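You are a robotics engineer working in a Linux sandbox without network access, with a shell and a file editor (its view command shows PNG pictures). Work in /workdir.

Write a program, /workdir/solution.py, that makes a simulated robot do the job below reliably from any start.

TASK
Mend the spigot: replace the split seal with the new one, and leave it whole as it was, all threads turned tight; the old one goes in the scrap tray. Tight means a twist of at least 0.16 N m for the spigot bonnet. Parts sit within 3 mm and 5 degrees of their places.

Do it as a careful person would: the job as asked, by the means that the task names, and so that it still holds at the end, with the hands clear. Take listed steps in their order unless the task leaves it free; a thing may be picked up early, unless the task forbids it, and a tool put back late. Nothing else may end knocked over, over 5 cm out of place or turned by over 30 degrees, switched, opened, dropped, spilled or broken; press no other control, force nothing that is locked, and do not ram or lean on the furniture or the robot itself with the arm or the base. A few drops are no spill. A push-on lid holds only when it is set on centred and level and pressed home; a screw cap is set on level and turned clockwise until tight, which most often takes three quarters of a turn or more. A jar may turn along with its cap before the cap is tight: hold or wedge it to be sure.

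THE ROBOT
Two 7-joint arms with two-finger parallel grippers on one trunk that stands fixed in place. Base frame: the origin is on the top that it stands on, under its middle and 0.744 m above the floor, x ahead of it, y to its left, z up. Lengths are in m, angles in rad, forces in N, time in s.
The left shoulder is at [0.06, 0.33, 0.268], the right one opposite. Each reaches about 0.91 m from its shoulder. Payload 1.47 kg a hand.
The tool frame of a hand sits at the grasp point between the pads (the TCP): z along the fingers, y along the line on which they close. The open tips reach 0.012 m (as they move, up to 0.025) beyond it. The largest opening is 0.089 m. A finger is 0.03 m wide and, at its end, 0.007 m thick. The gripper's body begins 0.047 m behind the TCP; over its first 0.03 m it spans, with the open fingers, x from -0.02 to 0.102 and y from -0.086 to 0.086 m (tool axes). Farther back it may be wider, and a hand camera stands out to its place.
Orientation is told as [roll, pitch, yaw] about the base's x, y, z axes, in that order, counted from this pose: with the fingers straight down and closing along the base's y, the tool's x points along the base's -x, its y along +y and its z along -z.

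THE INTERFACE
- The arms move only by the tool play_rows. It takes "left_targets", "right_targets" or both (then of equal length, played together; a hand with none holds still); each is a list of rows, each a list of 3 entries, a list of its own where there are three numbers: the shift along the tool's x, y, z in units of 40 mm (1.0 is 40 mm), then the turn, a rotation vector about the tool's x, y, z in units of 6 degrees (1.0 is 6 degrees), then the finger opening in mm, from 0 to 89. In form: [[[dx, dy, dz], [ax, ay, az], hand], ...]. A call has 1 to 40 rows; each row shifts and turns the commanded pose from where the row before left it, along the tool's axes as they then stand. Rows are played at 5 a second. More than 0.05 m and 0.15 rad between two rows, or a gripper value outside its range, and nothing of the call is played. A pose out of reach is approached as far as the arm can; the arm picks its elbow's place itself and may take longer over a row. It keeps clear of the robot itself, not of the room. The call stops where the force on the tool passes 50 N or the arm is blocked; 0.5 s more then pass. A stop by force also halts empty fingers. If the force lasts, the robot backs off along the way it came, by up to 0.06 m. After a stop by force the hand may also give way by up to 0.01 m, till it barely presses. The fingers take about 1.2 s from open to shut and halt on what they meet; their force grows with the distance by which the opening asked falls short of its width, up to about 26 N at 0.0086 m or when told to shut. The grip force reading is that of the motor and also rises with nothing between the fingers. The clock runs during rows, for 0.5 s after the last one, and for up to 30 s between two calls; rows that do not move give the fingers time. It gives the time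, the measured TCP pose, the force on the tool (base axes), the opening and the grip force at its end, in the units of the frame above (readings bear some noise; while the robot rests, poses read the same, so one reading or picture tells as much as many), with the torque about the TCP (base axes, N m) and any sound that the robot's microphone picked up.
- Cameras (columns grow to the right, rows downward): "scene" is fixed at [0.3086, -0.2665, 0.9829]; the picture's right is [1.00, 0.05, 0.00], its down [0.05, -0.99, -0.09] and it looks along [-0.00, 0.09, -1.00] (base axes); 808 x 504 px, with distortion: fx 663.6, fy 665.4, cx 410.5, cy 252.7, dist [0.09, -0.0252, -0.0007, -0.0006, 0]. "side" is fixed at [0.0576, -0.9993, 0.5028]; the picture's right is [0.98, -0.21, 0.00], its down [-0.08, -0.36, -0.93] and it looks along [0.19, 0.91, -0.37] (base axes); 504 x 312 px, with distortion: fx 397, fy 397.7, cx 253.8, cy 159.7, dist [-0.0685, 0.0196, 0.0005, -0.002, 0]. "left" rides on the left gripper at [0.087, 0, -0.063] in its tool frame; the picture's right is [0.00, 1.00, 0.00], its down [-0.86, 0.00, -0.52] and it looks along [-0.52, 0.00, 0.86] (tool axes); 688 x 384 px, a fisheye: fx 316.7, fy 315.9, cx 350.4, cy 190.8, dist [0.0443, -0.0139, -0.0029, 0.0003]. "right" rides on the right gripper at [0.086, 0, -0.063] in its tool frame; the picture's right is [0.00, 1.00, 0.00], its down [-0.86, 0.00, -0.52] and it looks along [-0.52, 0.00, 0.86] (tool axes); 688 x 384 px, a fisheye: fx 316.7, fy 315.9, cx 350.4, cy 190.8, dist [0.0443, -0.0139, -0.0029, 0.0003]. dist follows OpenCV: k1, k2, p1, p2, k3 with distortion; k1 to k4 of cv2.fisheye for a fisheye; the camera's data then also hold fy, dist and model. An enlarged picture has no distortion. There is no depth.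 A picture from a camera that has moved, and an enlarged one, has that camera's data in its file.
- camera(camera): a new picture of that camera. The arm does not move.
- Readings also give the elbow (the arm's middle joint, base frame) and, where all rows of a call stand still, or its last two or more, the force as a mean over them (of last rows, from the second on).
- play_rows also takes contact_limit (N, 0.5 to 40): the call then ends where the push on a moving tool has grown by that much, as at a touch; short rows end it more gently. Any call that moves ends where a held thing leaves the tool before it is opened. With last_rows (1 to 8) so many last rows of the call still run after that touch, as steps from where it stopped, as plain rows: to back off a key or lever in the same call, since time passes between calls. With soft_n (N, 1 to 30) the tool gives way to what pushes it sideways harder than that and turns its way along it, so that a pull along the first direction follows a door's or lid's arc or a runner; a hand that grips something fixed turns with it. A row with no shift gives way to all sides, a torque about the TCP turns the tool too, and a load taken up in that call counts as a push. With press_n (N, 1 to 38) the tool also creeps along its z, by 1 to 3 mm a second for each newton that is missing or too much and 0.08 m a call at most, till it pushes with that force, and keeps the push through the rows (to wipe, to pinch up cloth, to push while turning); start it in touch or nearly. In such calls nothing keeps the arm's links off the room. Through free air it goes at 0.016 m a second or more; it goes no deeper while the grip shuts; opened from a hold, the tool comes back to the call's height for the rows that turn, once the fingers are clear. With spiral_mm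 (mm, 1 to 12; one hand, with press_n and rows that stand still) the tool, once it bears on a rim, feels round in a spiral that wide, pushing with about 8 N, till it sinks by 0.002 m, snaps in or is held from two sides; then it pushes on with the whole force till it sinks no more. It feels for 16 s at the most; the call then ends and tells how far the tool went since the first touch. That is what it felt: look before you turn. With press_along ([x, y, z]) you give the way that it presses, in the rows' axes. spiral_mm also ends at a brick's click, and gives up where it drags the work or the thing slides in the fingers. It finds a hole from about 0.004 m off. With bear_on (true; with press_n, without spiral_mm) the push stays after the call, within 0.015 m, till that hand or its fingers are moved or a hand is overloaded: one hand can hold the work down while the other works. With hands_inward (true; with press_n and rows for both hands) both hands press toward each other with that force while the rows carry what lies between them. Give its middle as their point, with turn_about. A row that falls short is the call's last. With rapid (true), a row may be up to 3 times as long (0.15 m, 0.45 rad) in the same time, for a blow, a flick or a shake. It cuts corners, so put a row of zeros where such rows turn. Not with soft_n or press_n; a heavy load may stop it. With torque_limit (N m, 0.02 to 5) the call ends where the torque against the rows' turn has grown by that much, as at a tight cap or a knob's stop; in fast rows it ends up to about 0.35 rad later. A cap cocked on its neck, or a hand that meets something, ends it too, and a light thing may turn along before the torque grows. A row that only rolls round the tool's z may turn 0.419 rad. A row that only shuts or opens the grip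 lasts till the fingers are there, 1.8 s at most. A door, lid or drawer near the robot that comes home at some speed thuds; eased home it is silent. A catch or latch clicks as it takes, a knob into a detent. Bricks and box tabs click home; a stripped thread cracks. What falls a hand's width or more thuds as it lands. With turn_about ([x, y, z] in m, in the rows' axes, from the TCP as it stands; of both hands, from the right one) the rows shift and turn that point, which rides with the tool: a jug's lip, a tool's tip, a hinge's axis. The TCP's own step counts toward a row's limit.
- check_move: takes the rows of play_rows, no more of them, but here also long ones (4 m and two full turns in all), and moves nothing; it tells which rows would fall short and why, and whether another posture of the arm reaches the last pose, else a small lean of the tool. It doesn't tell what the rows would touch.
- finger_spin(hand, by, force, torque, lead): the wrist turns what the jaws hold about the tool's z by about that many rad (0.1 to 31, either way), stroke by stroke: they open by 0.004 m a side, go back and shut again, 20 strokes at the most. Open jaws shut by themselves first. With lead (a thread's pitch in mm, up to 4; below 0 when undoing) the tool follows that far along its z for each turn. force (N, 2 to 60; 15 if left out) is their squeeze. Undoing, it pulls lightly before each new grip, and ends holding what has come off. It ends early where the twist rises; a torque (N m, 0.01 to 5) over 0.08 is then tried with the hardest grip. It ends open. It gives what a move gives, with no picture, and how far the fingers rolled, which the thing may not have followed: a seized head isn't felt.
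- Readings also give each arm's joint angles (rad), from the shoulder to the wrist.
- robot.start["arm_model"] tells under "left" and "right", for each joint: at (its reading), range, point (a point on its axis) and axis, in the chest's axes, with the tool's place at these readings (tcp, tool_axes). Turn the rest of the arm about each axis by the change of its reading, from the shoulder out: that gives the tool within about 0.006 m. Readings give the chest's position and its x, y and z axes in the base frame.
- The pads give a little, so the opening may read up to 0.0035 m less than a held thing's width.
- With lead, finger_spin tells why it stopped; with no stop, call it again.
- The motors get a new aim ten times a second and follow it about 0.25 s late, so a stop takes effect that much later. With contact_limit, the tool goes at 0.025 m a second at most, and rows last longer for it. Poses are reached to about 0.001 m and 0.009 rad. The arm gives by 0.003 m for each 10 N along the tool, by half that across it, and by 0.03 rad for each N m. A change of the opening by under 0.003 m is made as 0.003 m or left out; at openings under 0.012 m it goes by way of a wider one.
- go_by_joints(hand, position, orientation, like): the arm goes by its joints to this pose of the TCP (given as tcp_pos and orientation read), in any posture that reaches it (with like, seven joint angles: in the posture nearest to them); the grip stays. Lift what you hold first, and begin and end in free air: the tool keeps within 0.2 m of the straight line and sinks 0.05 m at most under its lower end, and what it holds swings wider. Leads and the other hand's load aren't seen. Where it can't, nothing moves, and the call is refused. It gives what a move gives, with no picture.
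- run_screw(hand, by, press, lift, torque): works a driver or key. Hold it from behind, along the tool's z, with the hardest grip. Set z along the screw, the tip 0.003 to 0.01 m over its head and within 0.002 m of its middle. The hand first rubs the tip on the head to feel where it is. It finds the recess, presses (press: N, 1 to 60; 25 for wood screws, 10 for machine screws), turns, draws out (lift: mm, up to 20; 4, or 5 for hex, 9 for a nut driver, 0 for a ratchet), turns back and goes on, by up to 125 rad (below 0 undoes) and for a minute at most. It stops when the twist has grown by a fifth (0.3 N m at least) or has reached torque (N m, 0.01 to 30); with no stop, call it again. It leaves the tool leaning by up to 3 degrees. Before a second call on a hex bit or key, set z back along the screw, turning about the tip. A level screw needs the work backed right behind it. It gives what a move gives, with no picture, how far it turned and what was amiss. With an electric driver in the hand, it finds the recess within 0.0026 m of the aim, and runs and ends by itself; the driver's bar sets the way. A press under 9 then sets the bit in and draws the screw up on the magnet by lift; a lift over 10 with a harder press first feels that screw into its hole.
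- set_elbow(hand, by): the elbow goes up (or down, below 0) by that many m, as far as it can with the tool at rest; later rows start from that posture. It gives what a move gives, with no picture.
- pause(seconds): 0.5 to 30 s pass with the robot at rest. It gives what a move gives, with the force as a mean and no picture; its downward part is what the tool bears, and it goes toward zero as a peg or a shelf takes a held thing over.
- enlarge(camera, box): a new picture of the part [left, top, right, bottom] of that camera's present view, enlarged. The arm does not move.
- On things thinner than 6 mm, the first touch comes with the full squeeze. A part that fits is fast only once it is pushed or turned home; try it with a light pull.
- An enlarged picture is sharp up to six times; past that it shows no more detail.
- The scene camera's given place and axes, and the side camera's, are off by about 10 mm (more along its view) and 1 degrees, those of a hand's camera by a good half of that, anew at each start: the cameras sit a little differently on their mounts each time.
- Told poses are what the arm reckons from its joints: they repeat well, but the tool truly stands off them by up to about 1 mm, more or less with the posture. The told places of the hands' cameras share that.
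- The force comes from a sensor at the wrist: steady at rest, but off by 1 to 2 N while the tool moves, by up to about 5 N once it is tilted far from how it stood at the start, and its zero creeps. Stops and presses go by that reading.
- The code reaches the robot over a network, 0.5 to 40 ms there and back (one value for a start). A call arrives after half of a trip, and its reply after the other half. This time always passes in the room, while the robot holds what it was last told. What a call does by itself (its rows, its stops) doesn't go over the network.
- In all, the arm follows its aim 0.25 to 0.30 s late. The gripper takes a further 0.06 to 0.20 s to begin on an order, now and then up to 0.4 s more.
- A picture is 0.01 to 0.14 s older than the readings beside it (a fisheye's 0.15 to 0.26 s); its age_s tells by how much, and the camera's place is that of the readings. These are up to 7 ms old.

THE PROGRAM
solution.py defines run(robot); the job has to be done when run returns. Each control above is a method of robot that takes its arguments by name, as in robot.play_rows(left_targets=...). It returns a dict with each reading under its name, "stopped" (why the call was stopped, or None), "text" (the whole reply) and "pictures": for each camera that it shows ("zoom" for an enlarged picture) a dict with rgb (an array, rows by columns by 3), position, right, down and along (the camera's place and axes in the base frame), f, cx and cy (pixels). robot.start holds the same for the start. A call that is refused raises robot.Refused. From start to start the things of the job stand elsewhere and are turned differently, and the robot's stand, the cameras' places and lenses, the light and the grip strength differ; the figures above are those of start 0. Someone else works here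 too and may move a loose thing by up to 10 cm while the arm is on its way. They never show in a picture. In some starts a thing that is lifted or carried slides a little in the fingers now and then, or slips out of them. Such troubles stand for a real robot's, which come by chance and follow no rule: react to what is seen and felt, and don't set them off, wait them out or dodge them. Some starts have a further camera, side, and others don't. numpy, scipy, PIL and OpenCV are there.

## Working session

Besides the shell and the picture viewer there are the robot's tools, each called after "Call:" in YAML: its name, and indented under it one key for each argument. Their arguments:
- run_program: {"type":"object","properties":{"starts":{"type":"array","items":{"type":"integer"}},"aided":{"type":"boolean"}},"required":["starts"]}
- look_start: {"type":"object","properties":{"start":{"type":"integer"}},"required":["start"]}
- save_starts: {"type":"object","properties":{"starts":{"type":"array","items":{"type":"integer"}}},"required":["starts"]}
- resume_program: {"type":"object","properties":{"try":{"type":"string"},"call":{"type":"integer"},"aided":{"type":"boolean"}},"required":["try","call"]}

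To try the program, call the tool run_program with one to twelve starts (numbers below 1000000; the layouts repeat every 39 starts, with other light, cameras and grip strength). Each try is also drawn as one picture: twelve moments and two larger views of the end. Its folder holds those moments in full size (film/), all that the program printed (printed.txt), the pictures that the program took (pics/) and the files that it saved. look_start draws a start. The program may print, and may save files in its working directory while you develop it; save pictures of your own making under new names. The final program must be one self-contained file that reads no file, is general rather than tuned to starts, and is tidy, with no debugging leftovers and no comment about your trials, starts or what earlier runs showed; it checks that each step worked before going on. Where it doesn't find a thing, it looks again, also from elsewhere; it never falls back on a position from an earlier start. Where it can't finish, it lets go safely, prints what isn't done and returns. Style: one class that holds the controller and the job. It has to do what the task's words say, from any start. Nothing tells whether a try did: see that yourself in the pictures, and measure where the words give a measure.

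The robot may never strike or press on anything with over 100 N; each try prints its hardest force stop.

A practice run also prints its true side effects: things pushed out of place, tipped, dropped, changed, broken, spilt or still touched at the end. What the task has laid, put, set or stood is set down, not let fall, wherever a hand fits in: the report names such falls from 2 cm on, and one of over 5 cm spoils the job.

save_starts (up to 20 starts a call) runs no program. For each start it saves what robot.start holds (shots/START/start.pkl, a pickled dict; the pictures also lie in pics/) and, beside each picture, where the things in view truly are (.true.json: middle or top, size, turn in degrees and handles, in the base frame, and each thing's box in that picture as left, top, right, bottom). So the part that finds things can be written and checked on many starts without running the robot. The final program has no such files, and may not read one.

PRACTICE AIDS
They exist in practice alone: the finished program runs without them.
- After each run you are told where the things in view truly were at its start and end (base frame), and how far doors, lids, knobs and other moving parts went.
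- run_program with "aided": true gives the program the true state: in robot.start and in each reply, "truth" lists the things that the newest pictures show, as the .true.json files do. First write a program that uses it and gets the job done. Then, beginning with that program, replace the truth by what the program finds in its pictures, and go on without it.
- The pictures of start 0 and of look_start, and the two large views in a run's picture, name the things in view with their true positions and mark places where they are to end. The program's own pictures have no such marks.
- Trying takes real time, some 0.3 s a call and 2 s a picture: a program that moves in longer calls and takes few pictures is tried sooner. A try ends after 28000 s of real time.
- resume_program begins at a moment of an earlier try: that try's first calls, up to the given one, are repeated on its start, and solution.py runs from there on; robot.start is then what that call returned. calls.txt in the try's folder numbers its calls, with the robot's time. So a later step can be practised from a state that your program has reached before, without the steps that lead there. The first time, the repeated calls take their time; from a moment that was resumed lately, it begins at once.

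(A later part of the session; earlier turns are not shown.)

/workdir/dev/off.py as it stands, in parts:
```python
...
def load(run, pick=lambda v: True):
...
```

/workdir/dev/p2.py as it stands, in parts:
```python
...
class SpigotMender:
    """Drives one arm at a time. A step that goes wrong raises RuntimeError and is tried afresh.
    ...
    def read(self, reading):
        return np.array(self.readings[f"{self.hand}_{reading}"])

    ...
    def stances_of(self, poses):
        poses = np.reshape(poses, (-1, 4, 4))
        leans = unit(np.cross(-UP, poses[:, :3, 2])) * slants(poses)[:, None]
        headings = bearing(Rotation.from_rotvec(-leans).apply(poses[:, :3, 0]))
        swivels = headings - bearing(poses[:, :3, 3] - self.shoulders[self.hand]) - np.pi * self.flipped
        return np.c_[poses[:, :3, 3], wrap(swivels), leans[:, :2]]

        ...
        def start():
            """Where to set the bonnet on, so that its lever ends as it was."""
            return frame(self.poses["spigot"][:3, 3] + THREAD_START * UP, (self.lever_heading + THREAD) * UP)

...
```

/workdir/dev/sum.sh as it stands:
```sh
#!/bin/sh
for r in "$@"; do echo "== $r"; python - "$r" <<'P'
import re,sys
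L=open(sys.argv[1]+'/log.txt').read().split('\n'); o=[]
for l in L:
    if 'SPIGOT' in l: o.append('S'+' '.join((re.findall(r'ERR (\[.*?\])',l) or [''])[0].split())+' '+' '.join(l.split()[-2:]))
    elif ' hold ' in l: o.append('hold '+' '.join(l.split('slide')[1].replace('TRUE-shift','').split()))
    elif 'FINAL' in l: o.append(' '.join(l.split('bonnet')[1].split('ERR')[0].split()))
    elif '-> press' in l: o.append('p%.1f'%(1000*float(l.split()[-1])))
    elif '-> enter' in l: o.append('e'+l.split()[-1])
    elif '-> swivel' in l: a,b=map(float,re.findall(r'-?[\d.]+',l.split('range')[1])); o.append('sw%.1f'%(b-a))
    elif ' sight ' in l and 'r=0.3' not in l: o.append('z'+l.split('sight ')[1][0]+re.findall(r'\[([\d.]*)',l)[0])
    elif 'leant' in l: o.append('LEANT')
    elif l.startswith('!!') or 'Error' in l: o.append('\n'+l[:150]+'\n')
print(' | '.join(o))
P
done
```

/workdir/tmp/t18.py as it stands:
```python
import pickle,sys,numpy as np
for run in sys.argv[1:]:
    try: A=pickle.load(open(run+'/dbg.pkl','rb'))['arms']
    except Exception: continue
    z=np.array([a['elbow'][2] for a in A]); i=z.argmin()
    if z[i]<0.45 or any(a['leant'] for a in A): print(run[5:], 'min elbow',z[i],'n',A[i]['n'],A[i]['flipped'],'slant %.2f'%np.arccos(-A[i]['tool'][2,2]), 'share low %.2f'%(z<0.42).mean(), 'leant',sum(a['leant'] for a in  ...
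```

```bash
cd /workdir && dev/sum.sh runs/039_* | cut -c1-600; python tmp/t18.py runs/039*
```

```text
== runs/039_start42
S[ 0.6 -0.3 -0.1] left False | zn0.9 | sw4.8 | p0.2 | zt0.86 | p0.0 | zt0.83 | zt0.9 | zt0.79 | zn0.94 | zn0.92 | hold 0.0 [0.1 0.1 0.1] tilt 1 | e76.0 | p0.0 | zb0.88 | zb0.9 | hold -0.0 [ 0.8 -0.5 -0.5] tilt 0 | e78.3 | sw4.7 | dz -0.1 dyaw 0.9 fit 0.97 | zt0.97
== runs/039_start47
S[ 0.4 -0.6 -0.1] left False | zn0.93 | sw0.0 | 
!! unscrew the hand has no room to turn
 | 
!! take_off_bonnet the hand has no room to turn
 | sw0.0 | 
!! unscrew the hand has no room to turn
 | 
!! take_off_bonnet the hand has no room to turn
 | sw0.0 | 
!! unscrew the hand has no room to turn
 | 
!! take_off_bonnet the hand has no room to turn
 | sw0.0 | 
!! unscrew the hand has no room to turn
 | 
!! take_off_bonnet the hand has no room to turn
 | sw0.0 | 
!! unscrew the hand has no room to turn
 | 
!! take_off_bonnet the hand has no room to turn
 | sw0.0 | 
!! unscrew the hand has no room to turn
 | 
!! take_off_bonnet the hand has no room to turn

== runs/039_start55
S[-0.2 0.4 1. ] left False | zn0.94 | sw1.1 | p0.0 | zt0.97 | p0.1 | zt0.95 | zt0.82 | zt0.94 | zn0.95 | zn0.91 | hold -0.0 [-0.4 -0.2 0.4] tilt 0 | e78.0 | p-0.1 | zb0.91 | zb0.95 | hold -0.0 [-0.1 0.3 0.2] tilt 0 | e78.5 | sw1.2 | sw1.0 | dz 0.1 dyaw 2.0 fit 0.9 | zt0.92
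== runs/039_start56
S[-0. 0.7 1.3] left False | zn0.85 | sw4.7 | p0.2 | zt0.83 | p-0.4 | zt0.73 | zt0.69 | zt0.81 | zn0.86 | zn0.87 | zn0.94 | zn0.87 | 
!! seat_new_seal the new seal slipped out of the fingers
 | zn0.85 | zn0.89 | hold 1.8 [ 0.8 -0.5 2. ] tilt 0 | e77.2 | p-0.1 | zb0.96 | zb0.99 | hold -0.0 [ 1.1 -0.5 0.6] tilt 0 | e78.4 | sw4.7 | dz -0.0 dyaw 2.4 fit 0.95 | zt0.96
== runs/039_start71
S[-0.5 0.4 0.3] left False | zn0.81 | 
!! unscrew the arm finds no free way to the place
 | 
!! take_off_bonnet the arm finds no free way to the place
 | 
!! unscrew the arm finds no free way to the place
 | 
!! take_off_bonnet the arm finds no free way to the place
 | 
!! unscrew the arm finds no free way to the place
 | 
!! take_off_bonnet the arm finds no free way to the place
 | 
!! unscrew the arm finds no free way to the place
 | 
!! take_off_bonnet the arm finds no free way to the place
 | 
!! unscrew the arm finds no free way to the place
 | 
!! take_off_bonnet the arm finds no free way to the place
 | 
!! unscrew the arm finds no free way to the place
 | 
!! take_off_bonnet the arm finds no free way to the place

== runs/039_start76
S[-0.7 0.3 -0. ] left False | zn0.85 | sw1.2 | p-0.0 | zt0.91 | p-0.2 | zt0.91 | zt0.67 | zt0.93 | zn0.88 | zn0.37 | 
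!! pick_up the new seal is no longer where it was
 | 
!! seat_new_seal the new seal is no longer where it was
 | zn0.33 | zn0.37 | zn0.91 | zn0.79 | zn0.98 | zn0.86 | zn0.86 | zn0.93 | hold 0.0 [ 1. 0.6 -0.2] tilt 0 | e77.5 | p0.1 | zb0.9 | zb0.91 | hold -0.0 [ 0.9 0.2 -1.2] tilt 0 | e78.5 | sw1.5 | dz 0.2 dyaw -2.1 fit 0.89 | zt1.0
039_start42 min elbow 0.38 n 124 False slant 0.13 share low 0.03 leant 0
039_start47 min elbow 0.3329 n 19 False slant 0.17 share low 0.51 leant 0
039_start56 min elbow 0.409 n 111 False slant 0.17 share low 0.02 leant 0
039_start71 min elbow 0.3813 n 103 False slant 0.17 share low 0.14 leant 0
039_start76 min elbow 0.384 n 227 False slant 0.87 share low 0.02 leant 0
```

```bash
cd /workdir && grep SPIGOT runs/028_start32/log.txt runs/020_start8/log.txt runs/020_start33/log.txt | cut -c1-150; grep "swivel_range \[" runs/028_start32/log.txt runs/020_start8/log.txt; sed -n 1,48p runs/039_start71/log.txt | cut -c1-230; echo; sed -n 1,40p runs/039_start47/log.txt | cut -c1-230
```

```text
runs/028_start32/log.txt:   SPIGOT [ 440.6 -459.7   -3.1] ERR [-0.4  0.3 -0.1] yaw 90 truetilt 0 mount [-2.7  5.9 -6.5] right False
runs/020_start8/log.txt:   SPIGOT [ 161.4 -242.    -2.5] ERR [-0.6 -0.   0.5] yaw 90 truetilt 0 mount [-4.7  2.1  5.9] left False
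runs/020_start33/log.txt:   SPIGOT [ 482.  -433.7   -6.8] ERR [0.  0.3 0.2] yaw 89 truetilt 0 mount [-4.4 -0.3 -5.1] right False
runs/028_start32/log.txt:   -> swivel_range [-2.3098  2.3402]
runs/028_start32/log.txt:   -> swivel_range [-2.3989  2.4011]
runs/020_start8/log.txt:   -> swivel_range [1.5265 2.4265]
runs/020_start8/log.txt:   -> swivel_range [1.3719 2.4219]
survey
choose_arm new seal tray spigot spigot spigot
   #1 t=4.6 n=0 {'like': [0, -0.5, 0, 2.0, 0, 1.64, 0]} xy=[ 379.6 -330.6] h=389.5 sw=-0.00 ln=0.00 F=[0.0, 0.1, 0.0] Tz=0.01 gap=88.9 gf=0.1 
   -> choose_arm 1.0
   #2 t=6.3 n=3  xy=[186.2 709.7] h=409.8 sw=1.89 ln=0.00 F=[0.1, -0.1, 0.2] Tz=0.0 gap=55.9 gf=0.0 
   #4 t=10.5 n=18  xy=[692.9 613.5] h=278.6 sw=1.80 ln=0.35 F=[0.0, -0.1, 0.3] Tz=0.0 gap=55.9 gf=0.2 
      fit [-0.8 -0.7  1.2] 0.62
   #9 t=12.8 n=5  xy=[709.9 652.5] h=184.4 sw=1.77 ln=0.35 F=[-0.1, 0.0, 0.4] Tz=0.0 gap=55.9 gf=0.0 
   #13 t=19.1 n=28  xy=[709.7 652.4] h=184.2 sw=-1.38 ln=0.35 F=[0.0, 0.2, 0.5] Tz=0.0 gap=55.9 gf=0.0 
   #17 t=22.6 n=14  xy=[710.  652.4] h=184.2 sw=0.02 ln=0.35 F=[-0.1, 0.1, 0.4] Tz=-0.01 gap=55.9 gf=0.1 
      fit [ 0.3  1.  -0.  15.  -4.7 -4.3 -1.9  1.8 -8.7 17.8 -1.1] 0.79
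   SPIGOT [723.5 680.4  -8.7] ERR [-0.5  0.4  0.3] yaw 90 truetilt 0 mount [-0.4  0.2  3.3] left False
locate new seal
   #21 t=24.9 n=7  xy=[581.4 766.8] h=197.1 sw=0.00 ln=0.17 F=[0.1, 0.1, 0.3] Tz=0.0 gap=55.9 gf=0.1 
   #22 sight new seal r=0.3 [0.76, 0.5, 0.49, 0.48] [606.3 802.9  -8.7] tilt 0 ERR [ 0.3 -0.1 -0.2] yaw -105 truetilt 0 1.4s
   #23 sight new seal r=0.04 [0.81] [606.  802.6  -8.7] tilt 0 ERR [ 0.  -0.4 -0.2] yaw -105 truetilt 0 0.0s
choose_arm new seal tray spigot spigot spigot
   -> choose_arm 0.0
take_off_bonnet
locate bonnet
   #25 t=28.4 n=7  xy=[699.6 656.7] h=197.5 sw=0.02 ln=0.17 F=[0.1, 0.0, 0.1] Tz=0.0 gap=55.9 gf=0.0 
   -> shows_on_spigot 1.0
unscrew
   #27 check left hand would fall short: row 1.. (row 1: the arm is stretched; short by 0.005 m and 0.017 rad; no clear posture reaches the last pose from here; it does with the tool 
   #28 check left hand would fall short: row 9.. (row 9: the arm is stretched; short by 0.002 m and 0.052 rad; no clear posture reaches the last pose from here; it does with the tool 
   #29 check left hand would fall short: row 5.. (row 5: the arm is stretched; short by 0.007 m and 0.105 rad; no clear posture reaches the last pose from here; it does with the tool 
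   #30 check left hand would fall short: row 3.. (row 3: the arm is stretched; short by 0.005 m and 0.052 rad; no clear posture reaches the last pose from here; it does with the tool 
   #31 check left hand would fall short: row 3.. (row 3: the arm is stretched; short by 0.004 m and 0.052 rad; no clear posture reaches the last pose from here; it does with the tool 
   #32 check left hand would fall short: row 10.. (row 10: the arm is stretched; short by 0.004 m and 0.122 rad; no clear posture reaches the last pose from here; it does with the too
   #33 check left hand would fall short: row 3.. (row 3: the arm is stretched; short by 0.008 m and 0.07 rad; no clear posture reaches the last pose from here; it does with the tool t
   #34 check left hand would fall short: row 2.. (row 2: the arm is stretched; short by 0.005 m and 0.035 rad; no clear posture reaches the last pose from here; it does with the tool 
   #35 check left hand would fall short: row 4.. (row 4: the arm is stretched; short by 0.004 m and 0.052 rad; no clear posture reaches the last pose from here; it does with the tool 
   #36 check left hand would fall short: row 2.. (row 2: the arm is stretched; short by 0.005 m and 0.035 rad; no clear posture reaches the last pose from here; it does with the tool 
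!! unscrew the arm finds no free way to the place
!! take_off_bonnet the arm finds no free way to the place
take_off_bonnet
locate bonnet
   #38 t=32.9 n=19  xy=[699.6 657.2] h=197.1 sw=2.11 ln=0.17 F=[0.0, 0.0, 0.0] Tz=0.0 gap=55.9 gf=0.1 
   -> shows_on_spigot 1.0
unscrew
   #40 check left hand would fall short: row 9.. (row 9: the arm is stretched; short by 0.003 m and 0.122 rad; no clear posture reaches the last pose from here; it does with the tool 
   #41 check left hand would fall short: row 6.. (row 6: the arm is stretched; short by 0.005 m and 0.105 rad; no clear posture reaches the last pose from here; it does with the tool 
   #42 check left hand would fall short: row 10.. (row 10: the arm is stretched; short by 0.003 m and 0.052 rad; no clear posture reaches the last pose from here; it does with the too
   #43 check left hand would fall short: row 8.. (row 8: the arm is stretched; short by 0.003 m and 0.052 rad; no clear posture reaches the last pose from here; it does with the tool 
   #44 check left hand would fall short: row 9.. (row 9: the arm is stretched; short by 0.004 m and 0.175 rad; no clear posture reaches the last pose from here; it does with the tool 
   #45 check left hand would fall short: row 7.. (row 7: the arm is stretched; short by 0.005 m and 0.105 rad; no clear posture reaches the last pose from here; it does with the tool 
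   #46 check left hand would fall short: row 10.. (row 10: the arm is stretched; short by 0.004 m and 0.122 rad; no clear posture reaches the last pose from here; it does with the too
   #47 check left hand would fall short: row 6.. (row 6: the arm is stretched; short by 0.003 m and 0.052 rad; no clear posture reaches the last pose from here; it does with the tool 

survey
choose_arm new seal tray spigot spigot spigot
   #2 t=2.7 n=5  xy=[ 343.5 -493.1] h=379.6 sw=-2.62 ln=0.00 F=[0.1, 0.2, -0.1] Tz=0.0 gap=89.0 gf=0.0 
   #3 t=7.1 n=0 {'like': [1.6, -0.2, -3.0, 1.3, 0, 1.64, 0]} xy=[ 142.5 -843.1] h=390.4 sw=0.00 ln=0.00 F=[0.1, 0.1, -0.2] Tz=0.0 gap=89.0 gf=0.1 
   -> choose_arm 1.0
   #4 t=8.9 n=3  xy=[463.2  -6.8] h=344.6 sw=-2.44 ln=0.00 F=[0.1, -0.1, -0.1] Tz=0.0 gap=56.0 gf=0.0 
   #6 t=15.3 n=29  xy=[ 181.9 -248.1] h=290.2 sw=1.40 ln=0.00 F=[0.2, -0.2, -0.3] Tz=0.0 gap=56.0 gf=0.0 
      fit [-0.2  0.3 -0.5] 0.46
   #11 t=17.9 n=5  xy=[ 163.5 -241.9] h=190.3 sw=1.75 ln=0.00 F=[0.0, -0.3, -0.3] Tz=0.0 gap=56.0 gf=0.1 
   #15 t=21.8 n=8  xy=[ 163.7 -241.4] h=190.3 sw=2.45 ln=0.00 F=[0.4, -0.3, 0.1] Tz=0.0 gap=56.0 gf=0.1 
   #19 t=29.1 n=32  xy=[ 179.2 -242.2] h=188.8 sw=-0.37 ln=0.17 F=[0.2, -0.4, 0.2] Tz=-0.01 gap=56.0 gf=0.0 
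   #20 t=31.2 n=0 {'by': 0.2} xy=[ 178.9 -242. ] h=189.7 sw=-0.38 ln=0.17 F=[0.3, 0.1, 0.2] Tz=0.01 gap=56.0 gf=0.0 left hand out of reach, approached as far as the arm can: row 1
      fit [ -0.1   1.3  -2.3   0.3   4.1   8.7  -1.3  -0.7  -2.1 -21.9   2.4] 0.7
   SPIGOT [ 162.4 -242.6   -2.1] ERR [ 0.4 -0.6 -0.1] yaw 90 truetilt 0 mount [ -1.4  -0.5 -10.8] left False
locate new seal
   #24 t=37.6 n=26  xy=[ 130.3 -198.7] h=196.7 sw=1.71 ln=0.17 F=[0.3, -0.4, -0.2] Tz=-0.01 gap=56.0 gf=0.0 
   #25 sight new seal r=0.3 [0.94, 0.28, 0.23, 0.23] [  85.9 -216.8   -2.1] tilt 0 ERR [ 0.9 -0.8 -0.6] yaw -42 truetilt 0 0.2s
   #26 sight new seal r=0.04 [0.93] [  85.3 -217.4   -2.1] tilt 0 ERR [ 0.3 -1.4 -0.6] yaw -42 truetilt 0 0.0s
choose_arm new seal tray spigot spigot spigot
   -> choose_arm 0.0
take_off_bonnet
locate bonnet
   #28 t=41.5 n=5  xy=[ 162.4 -242.6] h=200.6 sw=1.75 ln=0.00 F=[-0.2, 0.0, -0.3] Tz=0.0 gap=56.0 gf=0.2 
   -> shows_on_spigot 1.0
unscrew
   #30 check left hand would fall short: row 1.. (row 1: the arm would meet the other arm; short by 0.013 m and 0.122 rad; another posture of the arm reaches the last pose)
   #31 check left hand would fall short: row 1.. (row 1: the arm would meet the other arm; short by 0.027 m and 0.122 rad; another posture of the arm reaches the last pose)
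   #32 check left hand would fall short: row 1.. (row 1: the arm would meet the other arm; short by 0.007 m and 0.087 rad; another posture of the arm reaches the last pose)
   #33 check left hand would fall short: row 13.. (row 13: the arm would meet the other arm; short by 0.0 m and 0.209 rad; another posture of the arm reaches the last pose)
   #34 check left hand would fall short: row 13.. (row 13: the arm would meet the other arm; short by 0.0 m and 0.14 rad; another posture of the arm reaches the last pose)
   #36 t=50.5 n=40  xy=[ 190.1 -242.1] h=178.4 sw=-1.90 ln=0.00 F=[0.3, -0.3, 0.5] Tz=0.01 gap=56.0 gf=0.0 
   #37 t=51.8 n=4  xy=[ 162.3 -242.4] h=174.4 sw=-1.90 ln=0.00 F=[0.1, -0.3, -0.1] Tz=0.0 gap=56.0 gf=0.0 
   #38 t=55.8 n=17 {'contact_limit': 6} xy=[ 162.6 -242.9] h=100.6 sw=-1.90 ln=0.00 F=[-0.4, -0.2, 0.0] Tz=0.0 gap=56.0 gf=0.1 
swivel_range
   #39 check left hand would fall short: row 3.. (row 3: the arm would meet the robot's body; short by 0.0 m and 0.087 rad; no clear posture reaches the last pose from here; it does w
   #40 check left hand would fall short: row 3.. (row 3: the arm would meet the other arm; short by 0.0 m and 0.087 rad; another posture of the arm reaches the last pose)
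   -> swivel_range [-1.8982 -1.8982]
!! unscrew the hand has no room to turn
!! take_off_bonnet the hand has no room to turn
   #42 t=58.1 n=8  xy=[ 162.  -242.6] h=175.9 sw=-1.90 ln=0.00 F=[-0.2, 0.0, -0.2] Tz=0.0 gap=56.0 gf=0.1 
```

View /workdir/runs/039_start71/film.png

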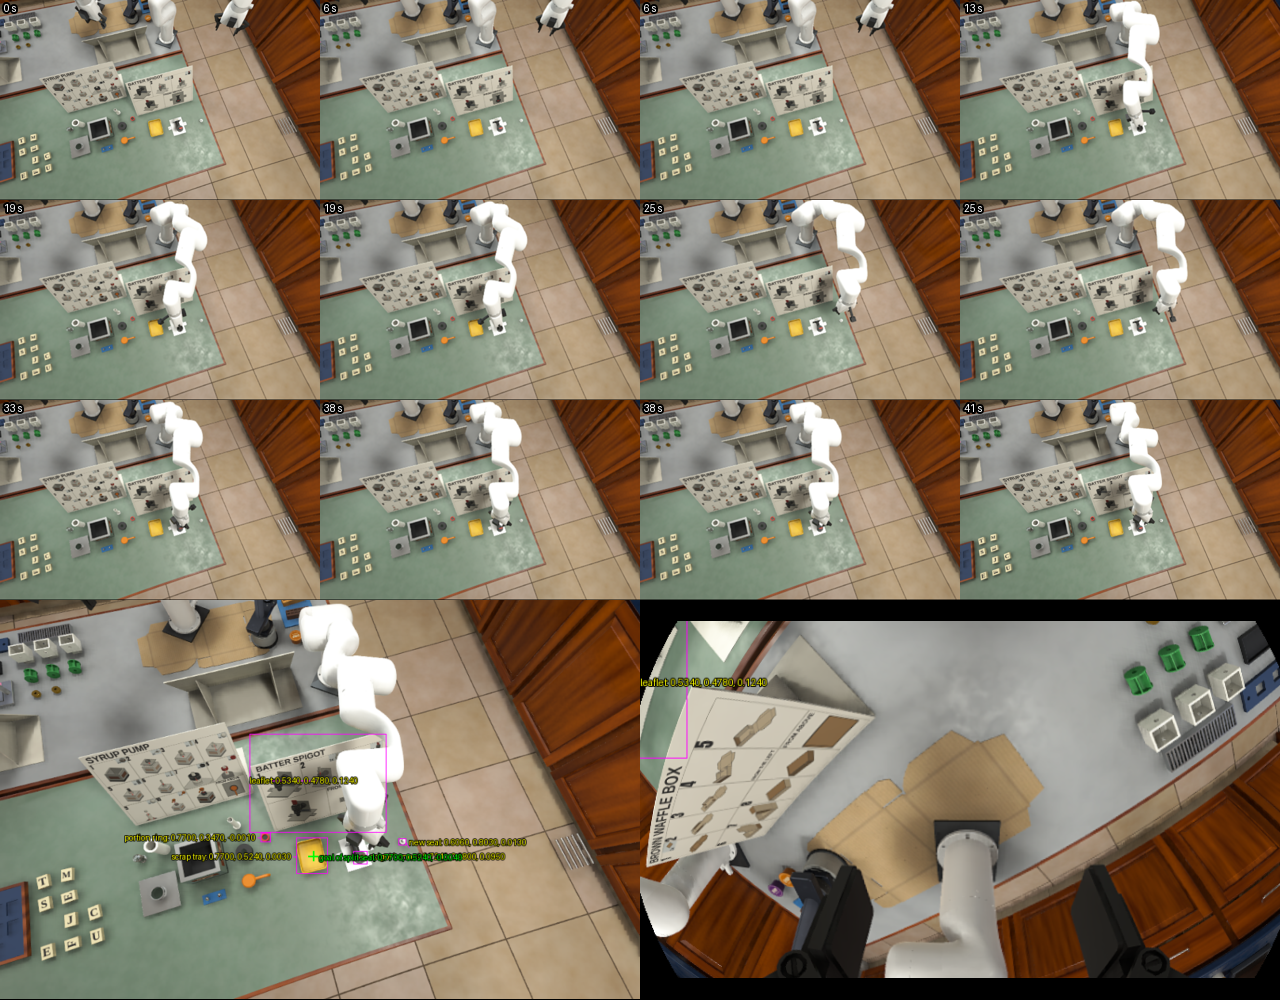

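```bash
cd /workdir && ls shots | sort -n | tr '\n' ' '; cat dev/layouts.py; df -h . | tail -1; du -sh shots runs
```

```text
0 1 2 3 4 5 6 7 8 9 10 11 12 13 14 15 16 17 18 19 20 21 22 23 24 25 26 27 28 29 30 31 32 33 34 35 36 37 38 import json,glob,pickle
L={}
for s in range(39):
    th={}
    for f in glob.glob(f'/workdir/shots/{s}/pics/*.true.json'):
        for t in json.load(open(f))['things']:
            n=t['name']
            if n=='leaflet': th.setdefault('leaflets',{})[tuple(t['centre'])]=t
            else: th[n]=t
    L[s]=th
if __name__=='__main__':
    print('LAY=',{s:[t['spigot bonnet']['centre'][:2],t['new seal']['centre'][:2],t['scrap tray'].get('centre',t['scrap tray'].get('top'))[:2]] for s,t in L.items()})
/dev/vda        252G  4.6G   77G   6% /
183M	shots
2.9G	runs
```

Call:
save_starts:
  starts: [71,110,149,188,42,81,120,159,69,108,147,186,72,111,150,189,47,86,125,164]

```text
shots/71: start.pkl, pics/000_scene.true.json, pics/000_right.true.json, pics/000_left.true.json, pics/000_side.true.json
shots/110: start.pkl, pics/000_scene.true.json, pics/000_right.true.json, pics/000_left.true.json, pics/000_side.true.json
shots/149: start.pkl, pics/000_scene.true.json, pics/000_right.true.json, pics/000_left.true.json, pics/000_side.true.json
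shots/188: start.pkl, pics/000_scene.true.json, pics/000_right.true.json, pics/000_left.true.json, pics/000_side.true.json
shots/42: start.pkl, pics/000_scene.true.json, pics/000_right.true.json, pics/000_left.true.json, pics/000_side.true.json
shots/81: start.pkl, pics/000_scene.true.json, pics/000_right.true.json, pics/000_left.true.json, pics/000_side.true.json
shots/120: start.pkl, pics/000_scene.true.json, pics/000_right.true.json, pics/000_left.true.json, pics/000_side.true.json
shots/159: start.pkl, pics/000_scene.true.json, pics/000_right.true.json, pics/000_left.true.json, pics/000_side.true.json
shots/69: start.pkl, pics/000_scene.true.json, pics/000_right.true.json, pics/000_left.true.json, pics/000_side.true.json
shots/108: start.pkl, pics/000_scene.true.json, pics/000_right.true.json, pics/000_left.true.json, pics/000_side.true.json
shots/147: start.pkl, pics/000_scene.true.json, pics/000_right.true.json, pics/000_left.true.json, pics/000_side.true.json
shots/186: start.pkl, pics/000_scene.true.json, pics/000_right.true.json, pics/000_left.true.json, pics/000_side.true.json
shots/72: start.pkl, pics/000_scene.true.json, pics/000_right.true.json, pics/000_left.true.json, pics/000_side.true.json
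shots/111: start.pkl, pics/000_scene.true.json, pics/000_right.true.json, pics/000_left.true.json, pics/000_side.true.json
shots/150: start.pkl, pics/000_scene.true.json, pics/000_right.true.json, pics/000_left.true.json, pics/000_side.true.json
shots/189: start.pkl, pics/000_scene.true.json, pics/000_right.true.json, pics/000_left.true.json, pics/000_side.true.json
shots/47: start.pkl, pics/000_scene.true.json, pics/000_right.true.json, pics/000_left.true.json, pics/000_side.true.json
shots/86: start.pkl, pics/000_scene.true.json, pics/000_right.true.json, pics/000_left.true.json, pics/000_side.true.json
shots/125: start.pkl, pics/000_scene.true.json, pics/000_right.true.json, pics/000_left.true.json, pics/000_side.true.json
shots/164: start.pkl, pics/000_scene.true.json, pics/000_right.true.json, pics/000_left.true.json, pics/000_side.true.json
```

```bash
cd /workdir && cat > dev/stands.py <<'E'
import json,glob,os,sys
L={}
for s in sorted(map(int,os.listdir('/workdir/shots'))):
    th={}
    for f in glob.glob(f'/workdir/shots/{s}/pics/*.true.json'):
        for t in json.load(open(f))['things']:
            if t['name']=='spigot bonnet': th=(*t['centre'],t['yaw'])
    L.setdefault(s%39,{}).setdefault(th or None,[]).append(s)
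for k in sorted(L):
    if len(L[k])>1 or 'all' in sys.argv: print(k,L[k])
print('same:',{k:len(*L[k].values()) for k in sorted(L) if len(L[k])==1})
E
python dev/stands.py
```

```text
3 {(0.216, -0.295, 0.096, -92.0): [3], (0.219, -0.195, 0.1, -92.0): [42], (0.216, -0.295, 0.095, -92.0): [81, 120], (0.219, -0.195, 0.099, -92.0): [159]}
8 {(0.162, -0.242, 0.101, -99.0): [8, 125, 164], (0.162, -0.242, 0.102, -99.0): [47], (0.162, -0.242, 0.103, -99.0): [86]}
30 {(0.29, -0.38, 0.102, -77.0): [30], (0.29, -0.38, 0.103, -77.0): [69, 147], (0.29, -0.38, 0.094, -77.0): [108], (0.29, -0.38, 0.098, -77.0): [186]}
32 {(0.441, -0.46, 0.101, -52.0): [32], (0.724, 0.68, 0.095, 128.0): [71], (0.188, -0.207, 0.096, -97.0): [110], (0.188, -0.207, 0.095, -97.0): [149], (0.188, -0.207, 0.099, -97.0): [188]}
33 {(0.482, -0.434, 0.097, -48.0): [33], (0.482, -0.434, 0.096, -48.0): [72], (0.203, -0.306, 0.095, -93.0): [111], (0.197, -0.406, 0.102, -93.0): [150], (0.192, -0.506, 0.103, -93.0): [189]}
same: {0: 1, 1: 1, 2: 1, 4: 1, 5: 1, 6: 1, 7: 1, 9: 1, 10: 1, 11: 1, 12: 1, 13: 1, 14: 1, 15: 1, 16: 1, 17: 1, 18: 1, 19: 1, 20: 1, 21: 1, 22: 1, 23: 1, 24: 1, 25: 1, 26: 1, 27: 1, 28: 1, 29: 1, 31: 1, 34: 1, 35: 1, 36: 1, 37: 1, 38: 1}
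```

Call:
save_starts:
  starts: [200,201,202,203,204,205,206,207,208,209,210,211,212,213,214,215,216,217,218,219]

```text
shots/200: start.pkl, pics/000_scene.true.json, pics/000_right.true.json, pics/000_left.true.json, pics/000_side.true.json
shots/201: start.pkl, pics/000_scene.true.json, pics/000_right.true.json, pics/000_left.true.json, pics/000_side.true.json
shots/202: start.pkl, pics/000_scene.true.json, pics/000_right.true.json, pics/000_left.true.json, pics/000_side.true.json
shots/203: start.pkl, pics/000_scene.true.json, pics/000_right.true.json, pics/000_left.true.json, pics/000_side.true.json
shots/204: start.pkl, pics/000_scene.true.json, pics/000_right.true.json, pics/000_left.true.json, pics/000_side.true.json
shots/205: start.pkl, pics/000_scene.true.json, pics/000_right.true.json, pics/000_left.true.json, pics/000_side.true.json
shots/206: start.pkl, pics/000_scene.true.json, pics/000_right.true.json, pics/000_left.true.json, pics/000_side.true.json
shots/207: start.pkl, pics/000_scene.true.json, pics/000_right.true.json, pics/000_left.true.json, pics/000_side.true.json
shots/208: start.pkl, pics/000_scene.true.json, pics/000_right.true.json, pics/000_left.true.json, pics/000_side.true.json
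shots/209: start.pkl, pics/000_scene.true.json, pics/000_right.true.json, pics/000_left.true.json, pics/000_side.true.json
shots/210: start.pkl, pics/000_scene.true.json, pics/000_right.true.json, pics/000_left.true.json, pics/000_side.true.json
shots/211: start.pkl, pics/000_scene.true.json, pics/000_right.true.json, pics/000_left.true.json, pics/000_side.true.json
shots/212: start.pkl, pics/000_scene.true.json, pics/000_right.true.json, pics/000_left.true.json, pics/000_side.true.json
shots/213: start.pkl, pics/000_scene.true.json, pics/000_right.true.json, pics/000_left.true.json, pics/000_side.true.json
shots/214: start.pkl, pics/000_scene.true.json, pics/000_right.true.json, pics/000_left.true.json, pics/000_side.true.json
shots/215: start.pkl, pics/000_scene.true.json, pics/000_right.true.json, pics/000_left.true.json, pics/000_side.true.json
shots/216: start.pkl, pics/000_scene.true.json, pics/000_right.true.json, pics/000_left.true.json, pics/000_side.true.json
shots/217: start.pkl, pics/000_scene.true.json, pics/000_right.true.json, pics/000_left.true.json, pics/000_side.true.json
shots/218: start.pkl, pics/000_scene.true.json, pics/000_right.true.json, pics/000_left.true.json, pics/000_side.true.json
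shots/219: start.pkl, pics/000_scene.true.json, pics/000_right.true.json, pics/000_left.true.json, pics/000_side.true.json
```

Call:
save_starts:
  starts: [220,221,222,223,224,225,226,227,228,229,230,231,232,233,234,235,236,237,238,239]

```text
shots/220: start.pkl, pics/000_scene.true.json, pics/000_right.true.json, pics/000_left.true.json, pics/000_side.true.json
shots/221: start.pkl, pics/000_scene.true.json, pics/000_right.true.json, pics/000_left.true.json, pics/000_side.true.json
shots/222: start.pkl, pics/000_scene.true.json, pics/000_right.true.json, pics/000_left.true.json, pics/000_side.true.json
shots/223: start.pkl, pics/000_scene.true.json, pics/000_right.true.json, pics/000_left.true.json, pics/000_side.true.json
shots/224: start.pkl, pics/000_scene.true.json, pics/000_right.true.json, pics/000_left.true.json, pics/000_side.true.json
shots/225: start.pkl, pics/000_scene.true.json, pics/000_right.true.json, pics/000_left.true.json, pics/000_side.true.json
shots/226: start.pkl, pics/000_scene.true.json, pics/000_right.true.json, pics/000_left.true.json, pics/000_side.true.json
shots/227: start.pkl, pics/000_scene.true.json, pics/000_right.true.json, pics/000_left.true.json, pics/000_side.true.json
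shots/228: start.pkl, pics/000_scene.true.json, pics/000_right.true.json, pics/000_left.true.json, pics/000_side.true.json
shots/229: start.pkl, pics/000_scene.true.json, pics/000_right.true.json, pics/000_left.true.json, pics/000_side.true.json
shots/230: start.pkl, pics/000_scene.true.json, pics/000_right.true.json, pics/000_left.true.json, pics/000_side.true.json
shots/231: start.pkl, pics/000_scene.true.json, pics/000_right.true.json, pics/000_left.true.json, pics/000_side.true.json
shots/232: start.pkl, pics/000_scene.true.json, pics/000_right.true.json, pics/000_left.true.json, pics/000_side.true.json
shots/233: start.pkl, pics/000_scene.true.json, pics/000_right.true.json, pics/000_left.true.json, pics/000_side.true.json
shots/234: start.pkl, pics/000_scene.true.json, pics/000_right.true.json, pics/000_left.true.json, pics/000_side.true.json
shots/235: start.pkl, pics/000_scene.true.json, pics/000_right.true.json, pics/000_left.true.json, pics/000_side.true.json
shots/236: start.pkl, pics/000_scene.true.json, pics/000_right.true.json, pics/000_left.true.json, pics/000_side.true.json
shots/237: start.pkl, pics/000_scene.true.json, pics/000_right.true.json, pics/000_left.true.json, pics/000_side.true.json
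shots/238: start.pkl, pics/000_scene.true.json, pics/000_right.true.json, pics/000_left.true.json, pics/000_side.true.json
shots/239: start.pkl, pics/000_scene.true.json, pics/000_right.true.json, pics/000_left.true.json, pics/000_side.true.json
```

Call:
save_starts:
  starts: [240,241,242,243,244,245,246,247,248,249,250,251,252,253,254,255,256,257,258,259]

```text
shots/240: start.pkl, pics/000_scene.true.json, pics/000_right.true.json, pics/000_left.true.json, pics/000_side.true.json
shots/241: start.pkl, pics/000_scene.true.json, pics/000_right.true.json, pics/000_left.true.json, pics/000_side.true.json
shots/242: start.pkl, pics/000_scene.true.json, pics/000_right.true.json, pics/000_left.true.json, pics/000_side.true.json
shots/243: start.pkl, pics/000_scene.true.json, pics/000_right.true.json, pics/000_left.true.json, pics/000_side.true.json
shots/244: start.pkl, pics/000_scene.true.json, pics/000_right.true.json, pics/000_left.true.json, pics/000_side.true.json
shots/245: start.pkl, pics/000_scene.true.json, pics/000_right.true.json, pics/000_left.true.json, pics/000_side.true.json
shots/246: start.pkl, pics/000_scene.true.json, pics/000_right.true.json, pics/000_left.true.json, pics/000_side.true.json
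shots/247: start.pkl, pics/000_scene.true.json, pics/000_right.true.json, pics/000_left.true.json, pics/000_side.true.json
shots/248: start.pkl, pics/000_scene.true.json, pics/000_right.true.json, pics/000_left.true.json, pics/000_side.true.json
shots/249: start.pkl, pics/000_scene.true.json, pics/000_right.true.json, pics/000_left.true.json, pics/000_side.true.json
shots/250: start.pkl, pics/000_scene.true.json, pics/000_right.true.json, pics/000_left.true.json, pics/000_side.true.json
shots/251: start.pkl, pics/000_scene.true.json, pics/000_right.true.json, pics/000_left.true.json, pics/000_side.true.json
shots/252: start.pkl, pics/000_scene.true.json, pics/000_right.true.json, pics/000_left.true.json, pics/000_side.true.json
shots/253: start.pkl, pics/000_scene.true.json, pics/000_right.true.json, pics/000_left.true.json, pics/000_side.true.json
shots/254: start.pkl, pics/000_scene.true.json, pics/000_right.true.json, pics/000_left.true.json, pics/000_side.true.json
shots/255: start.pkl, pics/000_scene.true.json, pics/000_right.true.json, pics/000_left.true.json, pics/000_side.true.json
shots/256: start.pkl, pics/000_scene.true.json, pics/000_right.true.json, pics/000_left.true.json, pics/000_side.true.json
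shots/257: start.pkl, pics/000_scene.true.json, pics/000_right.true.json, pics/000_left.true.json, pics/000_side.true.json
shots/258: start.pkl, pics/000_scene.true.json, pics/000_right.true.json, pics/000_left.true.json, pics/000_side.true.json
shots/259: start.pkl, pics/000_scene.true.json, pics/000_right.true.json, pics/000_left.true.json, pics/000_side.true.json
```

Call:
save_starts:
  starts: [260,261,262,263,264,265,266,267,268,269,270,271,272,273,274,275,276,277,305,306]

```text
shots/260: start.pkl, pics/000_scene.true.json, pics/000_right.true.json, pics/000_left.true.json, pics/000_side.true.json
shots/261: start.pkl, pics/000_scene.true.json, pics/000_right.true.json, pics/000_left.true.json, pics/000_side.true.json
shots/262: start.pkl, pics/000_scene.true.json, pics/000_right.true.json, pics/000_left.true.json, pics/000_side.true.json
shots/263: start.pkl, pics/000_scene.true.json, pics/000_right.true.json, pics/000_left.true.json, pics/000_side.true.json
shots/264: start.pkl, pics/000_scene.true.json, pics/000_right.true.json, pics/000_left.true.json, pics/000_side.true.json
shots/265: start.pkl, pics/000_scene.true.json, pics/000_right.true.json, pics/000_left.true.json, pics/000_side.true.json
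shots/266: start.pkl, pics/000_scene.true.json, pics/000_right.true.json, pics/000_left.true.json, pics/000_side.true.json
shots/267: start.pkl, pics/000_scene.true.json, pics/000_right.true.json, pics/000_left.true.json, pics/000_side.true.json
shots/268: start.pkl, pics/000_scene.true.json, pics/000_right.true.json, pics/000_left.true.json, pics/000_side.true.json
shots/269: start.pkl, pics/000_scene.true.json, pics/000_right.true.json, pics/000_left.true.json, pics/000_side.true.json
shots/270: start.pkl, pics/000_scene.true.json, pics/000_right.true.json, pics/000_left.true.json, pics/000_side.true.json
shots/271: start.pkl, pics/000_scene.true.json, pics/000_right.true.json, pics/000_left.true.json, pics/000_side.true.json
shots/272: start.pkl, pics/000_scene.true.json, pics/000_right.true.json, pics/000_left.true.json, pics/000_side.true.json
shots/273: start.pkl, pics/000_scene.true.json, pics/000_right.true.json, pics/000_left.true.json, pics/000_side.true.json
shots/274: start.pkl, pics/000_scene.true.json, pics/000_right.true.json, pics/000_left.true.json, pics/000_side.true.json
shots/275: start.pkl, pics/000_scene.true.json, pics/000_right.true.json, pics/000_left.true.json, pics/000_side.true.json
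shots/276: start.pkl, pics/000_scene.true.json, pics/000_right.true.json, pics/000_left.true.json, pics/000_side.true.json
shots/277: start.pkl, pics/000_scene.true.json, pics/000_right.true.json, pics/000_left.true.json, pics/000_side.true.json
shots/305: start.pkl, pics/000_scene.true.json, pics/000_right.true.json, pics/000_left.true.json, pics/000_side.true.json
shots/306: start.pkl, pics/000_scene.true.json, pics/000_right.true.json, pics/000_left.true.json, pics/000_side.true.json
```

```bash
cd /workdir && sed -i "s/th=(\*t\['centre'\],t\['yaw'\])/th=(*t['centre'][:2],t['yaw'])/; s/import json,glob,os,sys/import json,glob,os,sys/" dev/stands.py && python dev/stands.py
```

```text
3 {(0.216, -0.295, -92.0): [3, 81, 120, 237, 276], (0.219, -0.195, -92.0): [42, 159]}
5 {(0.206, -0.263, -96.0): [5, 239], (0.461, -0.516, -51.0): [200]}
14 {(0.257, -0.168, -83.0): [14], (0.257, -0.169, -83.0): [209, 248]}
17 {(0.513, 0.854, 146.0): [17, 212], (0.249, -0.205, -79.0): [251]}
18 {(0.191, -0.166, -95.0): [18, 252], (0.429, -0.422, -50.0): [213]}
26 {(0.237, -0.173, -87.0): [26, 260], (0.19, -0.226, -87.0): [221]}
28 {(0.206, -0.243, -96.0): [28], (0.211, -0.193, -96.0): [223, 262]}
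30 {(0.29, -0.38, -77.0): [30, 69, 108, 147, 186], (0.243, -0.185, -77.0): [225, 264]}
32 {(0.441, -0.46, -52.0): [32], (0.724, 0.68, 128.0): [71], (0.188, -0.207, -97.0): [110, 149, 188, 266, 305], (0.176, -0.306, -97.0): [227]}
33 {(0.482, -0.434, -48.0): [33, 72, 267], (0.203, -0.306, -93.0): [111, 306], (0.197, -0.406, -93.0): [150], (0.192, -0.506, -93.0): [189, 228]}
37 {(0.174, -0.231, -101.0): [37, 232], (0.469, -0.581, -56.0): [271]}
38 {(0.184, -0.22, -101.0): [38, 272], (0.085, -0.201, -101.0): [233]}
same: {0: 3, 1: 3, 2: 3, 4: 3, 6: 3, 7: 3, 8: 7, 9: 3, 10: 3, 11: 3, 12: 3, 13: 3, 15: 3, 16: 3, 19: 3, 20: 3, 21: 3, 22: 3, 23: 3, 24: 3, 25: 3, 27: 3, 29: 3, 31: 3, 34: 3, 35: 3, 36: 3}
```

```bash
cd /workdir && cat > tmp/t19.py <<'E'
exec(open('/workdir/dev/off.py').read())
run,a0,a1=sys.argv[1],int(sys.argv[2]),int(sys.argv[3])
d=pickle.load(open(f'runs/{run}/dbg.pkl','rb')); m=SpigotMender.__new__(SpigotMender); m.shoulders=d['shoulders']
for a in d['arms']:
    m.hand,m.flipped=a['hand'],a['flipped']
    if a0<=a['n']<=a1: print(a['n'],m.stances_of(a['tool'])[0].round(2),np.round(a['elbow'],2),np.round(a['joints'],2))
E
python tmp/t19.py 039_start47 6 45; echo; python tmp/t19.py 039_start55 6 42; grep -m4 -A3 "^swivel_range" runs/039_start55/log.txt | cut -c1-200; python - <<'E'
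import pickle
s=pickle.load(open('/workdir/shots/0/start.pkl','rb'))
a=s['arm_model']['left']
for k,v in a.items(): print(k,v)
E
```

```text
6 [ 0.18 -0.25  0.29  1.4   0.    0.  ] [0.11 0.17 0.51] [ 1.15  0.42  0.3   1.32 -0.12  1.42  1.48]
11 [ 0.16 -0.24  0.19  1.75 -0.   -0.  ] [0.11 0.17 0.52] [ 1.18  0.41  0.26  1.62 -0.11  1.12  1.82]
15 [ 0.16 -0.24  0.19  2.45  0.   -0.  ] [0.28 0.17 0.39] [ 0.46  1.14  1.6   1.54 -1.14  1.61  3.06]
19 [ 0.18 -0.24  0.19 -0.37 -0.01  0.17] [0.3  0.16 0.33] [ 0.43  1.39  1.79  1.47 -1.24  1.74  0.24]
20 [ 0.18 -0.24  0.19 -0.38 -0.    0.17] [0.14 0.17 0.51] [ 1.02  0.47  0.36  1.56  0.01  1.17 -0.4 ]
24 [ 0.13 -0.2   0.19  1.71 -0.12  0.12] [0.09 0.23 0.55] [1.24 0.18 0.16 1.96 0.14 0.92 1.58]
28 [ 0.16 -0.24  0.2   1.75  0.    0.  ] [0.25 0.17 0.44] [ 0.48  0.93  1.41  1.54 -0.92  1.46  2.28]
36 [ 0.19 -0.24  0.18 -1.9  -0.   -0.  ] [0.29 0.17 0.36] [ 0.43  1.25  1.66  1.52 -1.26  1.67 -1.26]
37 [ 0.16 -0.24  0.17 -1.9  -0.    0.  ] [0.28 0.16 0.36] [ 0.46  1.25  1.66  1.56 -1.25  1.66 -1.25]
38 [ 0.16 -0.24  0.1  -1.9  -0.    0.  ] [0.3  0.16 0.34] [ 0.44  1.33  1.56  1.64 -1.33  1.54 -1.23]
42 [ 0.16 -0.24  0.17 -1.9  -0.    0.  ] [0.28 0.16 0.37] [ 0.46  1.25  1.66  1.56 -1.25  1.66 -1.25]

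9 [ 0.17 -0.24  0.19  2.1   0.    0.  ] [0.11 0.18 0.52] [ 1.19  0.4   0.22  1.63 -0.09  1.12  2.16]
13 [ 0.17 -0.24  0.19  1.4   0.    0.  ] [0.11 0.18 0.52] [ 1.15  0.41  0.27  1.63 -0.12  1.12  1.48]
17 [ 0.17 -0.22  0.19 -1.75 -0.17 -0.  ] [0.14 0.23 0.54] [ 0.61  0.32  0.82  1.92 -0.27  0.84 -1.58]
21 [ 0.08 -0.18  0.2  -1.05 -0.17 -0.  ] [0.08 0.26 0.56] [ 0.68  0.08  0.86  2.12 -0.08  0.8  -1.  ]
25 [ 0.17 -0.24  0.2   1.75 -0.   -0.  ] [0.13 0.18 0.51] [ 0.97  0.44  0.51  1.6  -0.23  1.16  1.9 ]
28 [ 0.17 -0.24  0.17  1.43  0.   -0.  ] [0.14 0.17 0.51] [ 0.93  0.48  0.55  1.64 -0.27  1.1   1.61]
29 [ 0.17 -0.24  0.1   1.43  0.   -0.  ] [0.15 0.15 0.49] [ 0.96  0.57  0.5   1.72 -0.33  0.94  1.64]
32 [ 0.17 -0.24  0.1   1.29 -0.   -0.  ] [0.16 0.15 0.49] [ 0.94  0.58  0.53  1.72 -0.35  0.94  1.51]
33 [ 0.17 -0.24  0.1   1.29 -0.   -0.  ] [0.16 0.15 0.49] [ 0.94  0.58  0.53  1.72 -0.35  0.94  1.51]
34 [ 0.17 -0.24  0.1   1.29  0.   -0.  ] [0.16 0.15 0.49] [ 0.94  0.58  0.53  1.72 -0.35  0.94  1.51]
35 [ 0.17 -0.24  0.1   2.33  0.    0.  ] [0.13 0.15 0.5 ] [ 1.11  0.53  0.32  1.72 -0.21  0.92  2.46]
36 [ 0.17 -0.24  0.1   2.33  0.    0.  ] [0.13 0.15 0.5 ] [ 1.11  0.53  0.32  1.72 -0.21  0.92  2.46]
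37 [ 0.17 -0.24  0.1   2.33  0.    0.  ] [0.13 0.15 0.5 ] [ 1.11  0.53  0.32  1.72 -0.21  0.92  2.46]
38 [ 0.17 -0.24  0.1   1.28 -0.   -0.  ] [0.15 0.15 0.49] [ 0.96  0.57  0.5   1.72 -0.33  0.94  1.49]
39 [ 0.17 -0.24  0.1   1.29  0.   -0.  ] [0.15 0.15 0.49] [ 0.96  0.57  0.5   1.72 -0.33  0.94  1.5 ]
40 [ 0.17 -0.24  0.1   1.29  0.   -0.  ] [0.15 0.15 0.49] [ 0.96  0.57  0.5   1.72 -0.33  0.94  1.5 ]
41 [ 0.17 -0.24  0.1   2.33  0.    0.  ] [0.13 0.15 0.49] [ 1.13  0.53  0.3   1.72 -0.19  0.92  2.45]
42 [ 0.17 -0.24  0.1   2.33  0.    0.  ] [0.13 0.15 0.49] [ 1.13  0.53  0.3   1.72 -0.19  0.92  2.45]
swivel_range
   #30 check left hand would fall short: row 6.. (row 6: the arm would meet the robot's body; short by 0.0 m and 0.157 rad; no clear posture reaches the last pose from here; it does w
   -> swivel_range [1.2823 2.3323]
   #32 t=45.8 n=3  xy=[ 168.8 -241.9] h=100.4 sw=1.29 ln=0.00 F=[-0.1, -0.3, -0.2] Tz=0.0 gap=56.0 gf=0.1 
--
swivel_range
   #266 check left hand would fall short: row 15.. (row 15: the arm would meet the other arm; short by 0.0 m and 0.157 rad; another posture of the arm reaches the last pose)
   -> swivel_range [1.2215 2.4215]
   #268 t=378.1 n=3  xy=[ 168.1 -241.6] h=105.8 sw=1.23 ln=0.01 F=[-0.5, 1.9, 4.9] Tz=0.02 gap=38.3 gf=26.1 
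--
swivel_range
   #276 check left hand would fall short: row 5.. (row 5: the arm would meet the robot's body; short by 0.0 m and 0.087 rad; no clear posture reaches the last pose from here; it does w
   -> swivel_range [1.3689 2.4189]
   #278 t=390.4 n=5  xy=[ 169.6 -241.2] h=106.5 sw=2.42 ln=0.01 F=[0.0, -0.1, -0.4] Tz=-0.01 gap=57.1 gf=0.0 
at [0.86603, -0.04224, 0.09669, 1.54758, 0.00401, 1.63555, -2.17904]
range [[-3.05433, 3.05433], [-2.02458, 2.05949], [-3.05433, 3.05433], [-0.05236, 3.15905], [-3.05433, 3.05433], [-1.65806, 3.10669], [-3.05433, 3.05433]]
point [[0.06, 0.33, 0.0], [0.06, 0.33, 0.0], [0.052, 0.3394, 0.2928], [0.082, 0.2964, 0.295], [0.2741, 0.0198, 0.3946], [0.2741, 0.0198, 0.3946], [0.3175, -0.0426, 0.2977]]
axis [[0.0, 0.0, -1.0], [0.7617, 0.6479, 0.0], [0.0273, -0.0321, -0.9991], [0.8206, 0.5715, 0.0041], [-0.57, 0.819, -0.0652], [0.8208, 0.5712, 0.0001], [-0.0004, 0.0004, 1.0]]
slides [False, False, False, False, False, False, False]
tcp [0.3176, -0.0427, 0.1479]
tool_axes [[-1.0, 0.0002, -0.0004], [0.0002, 1.0, -0.0004], [0.0004, -0.0004, -1.0]]
```

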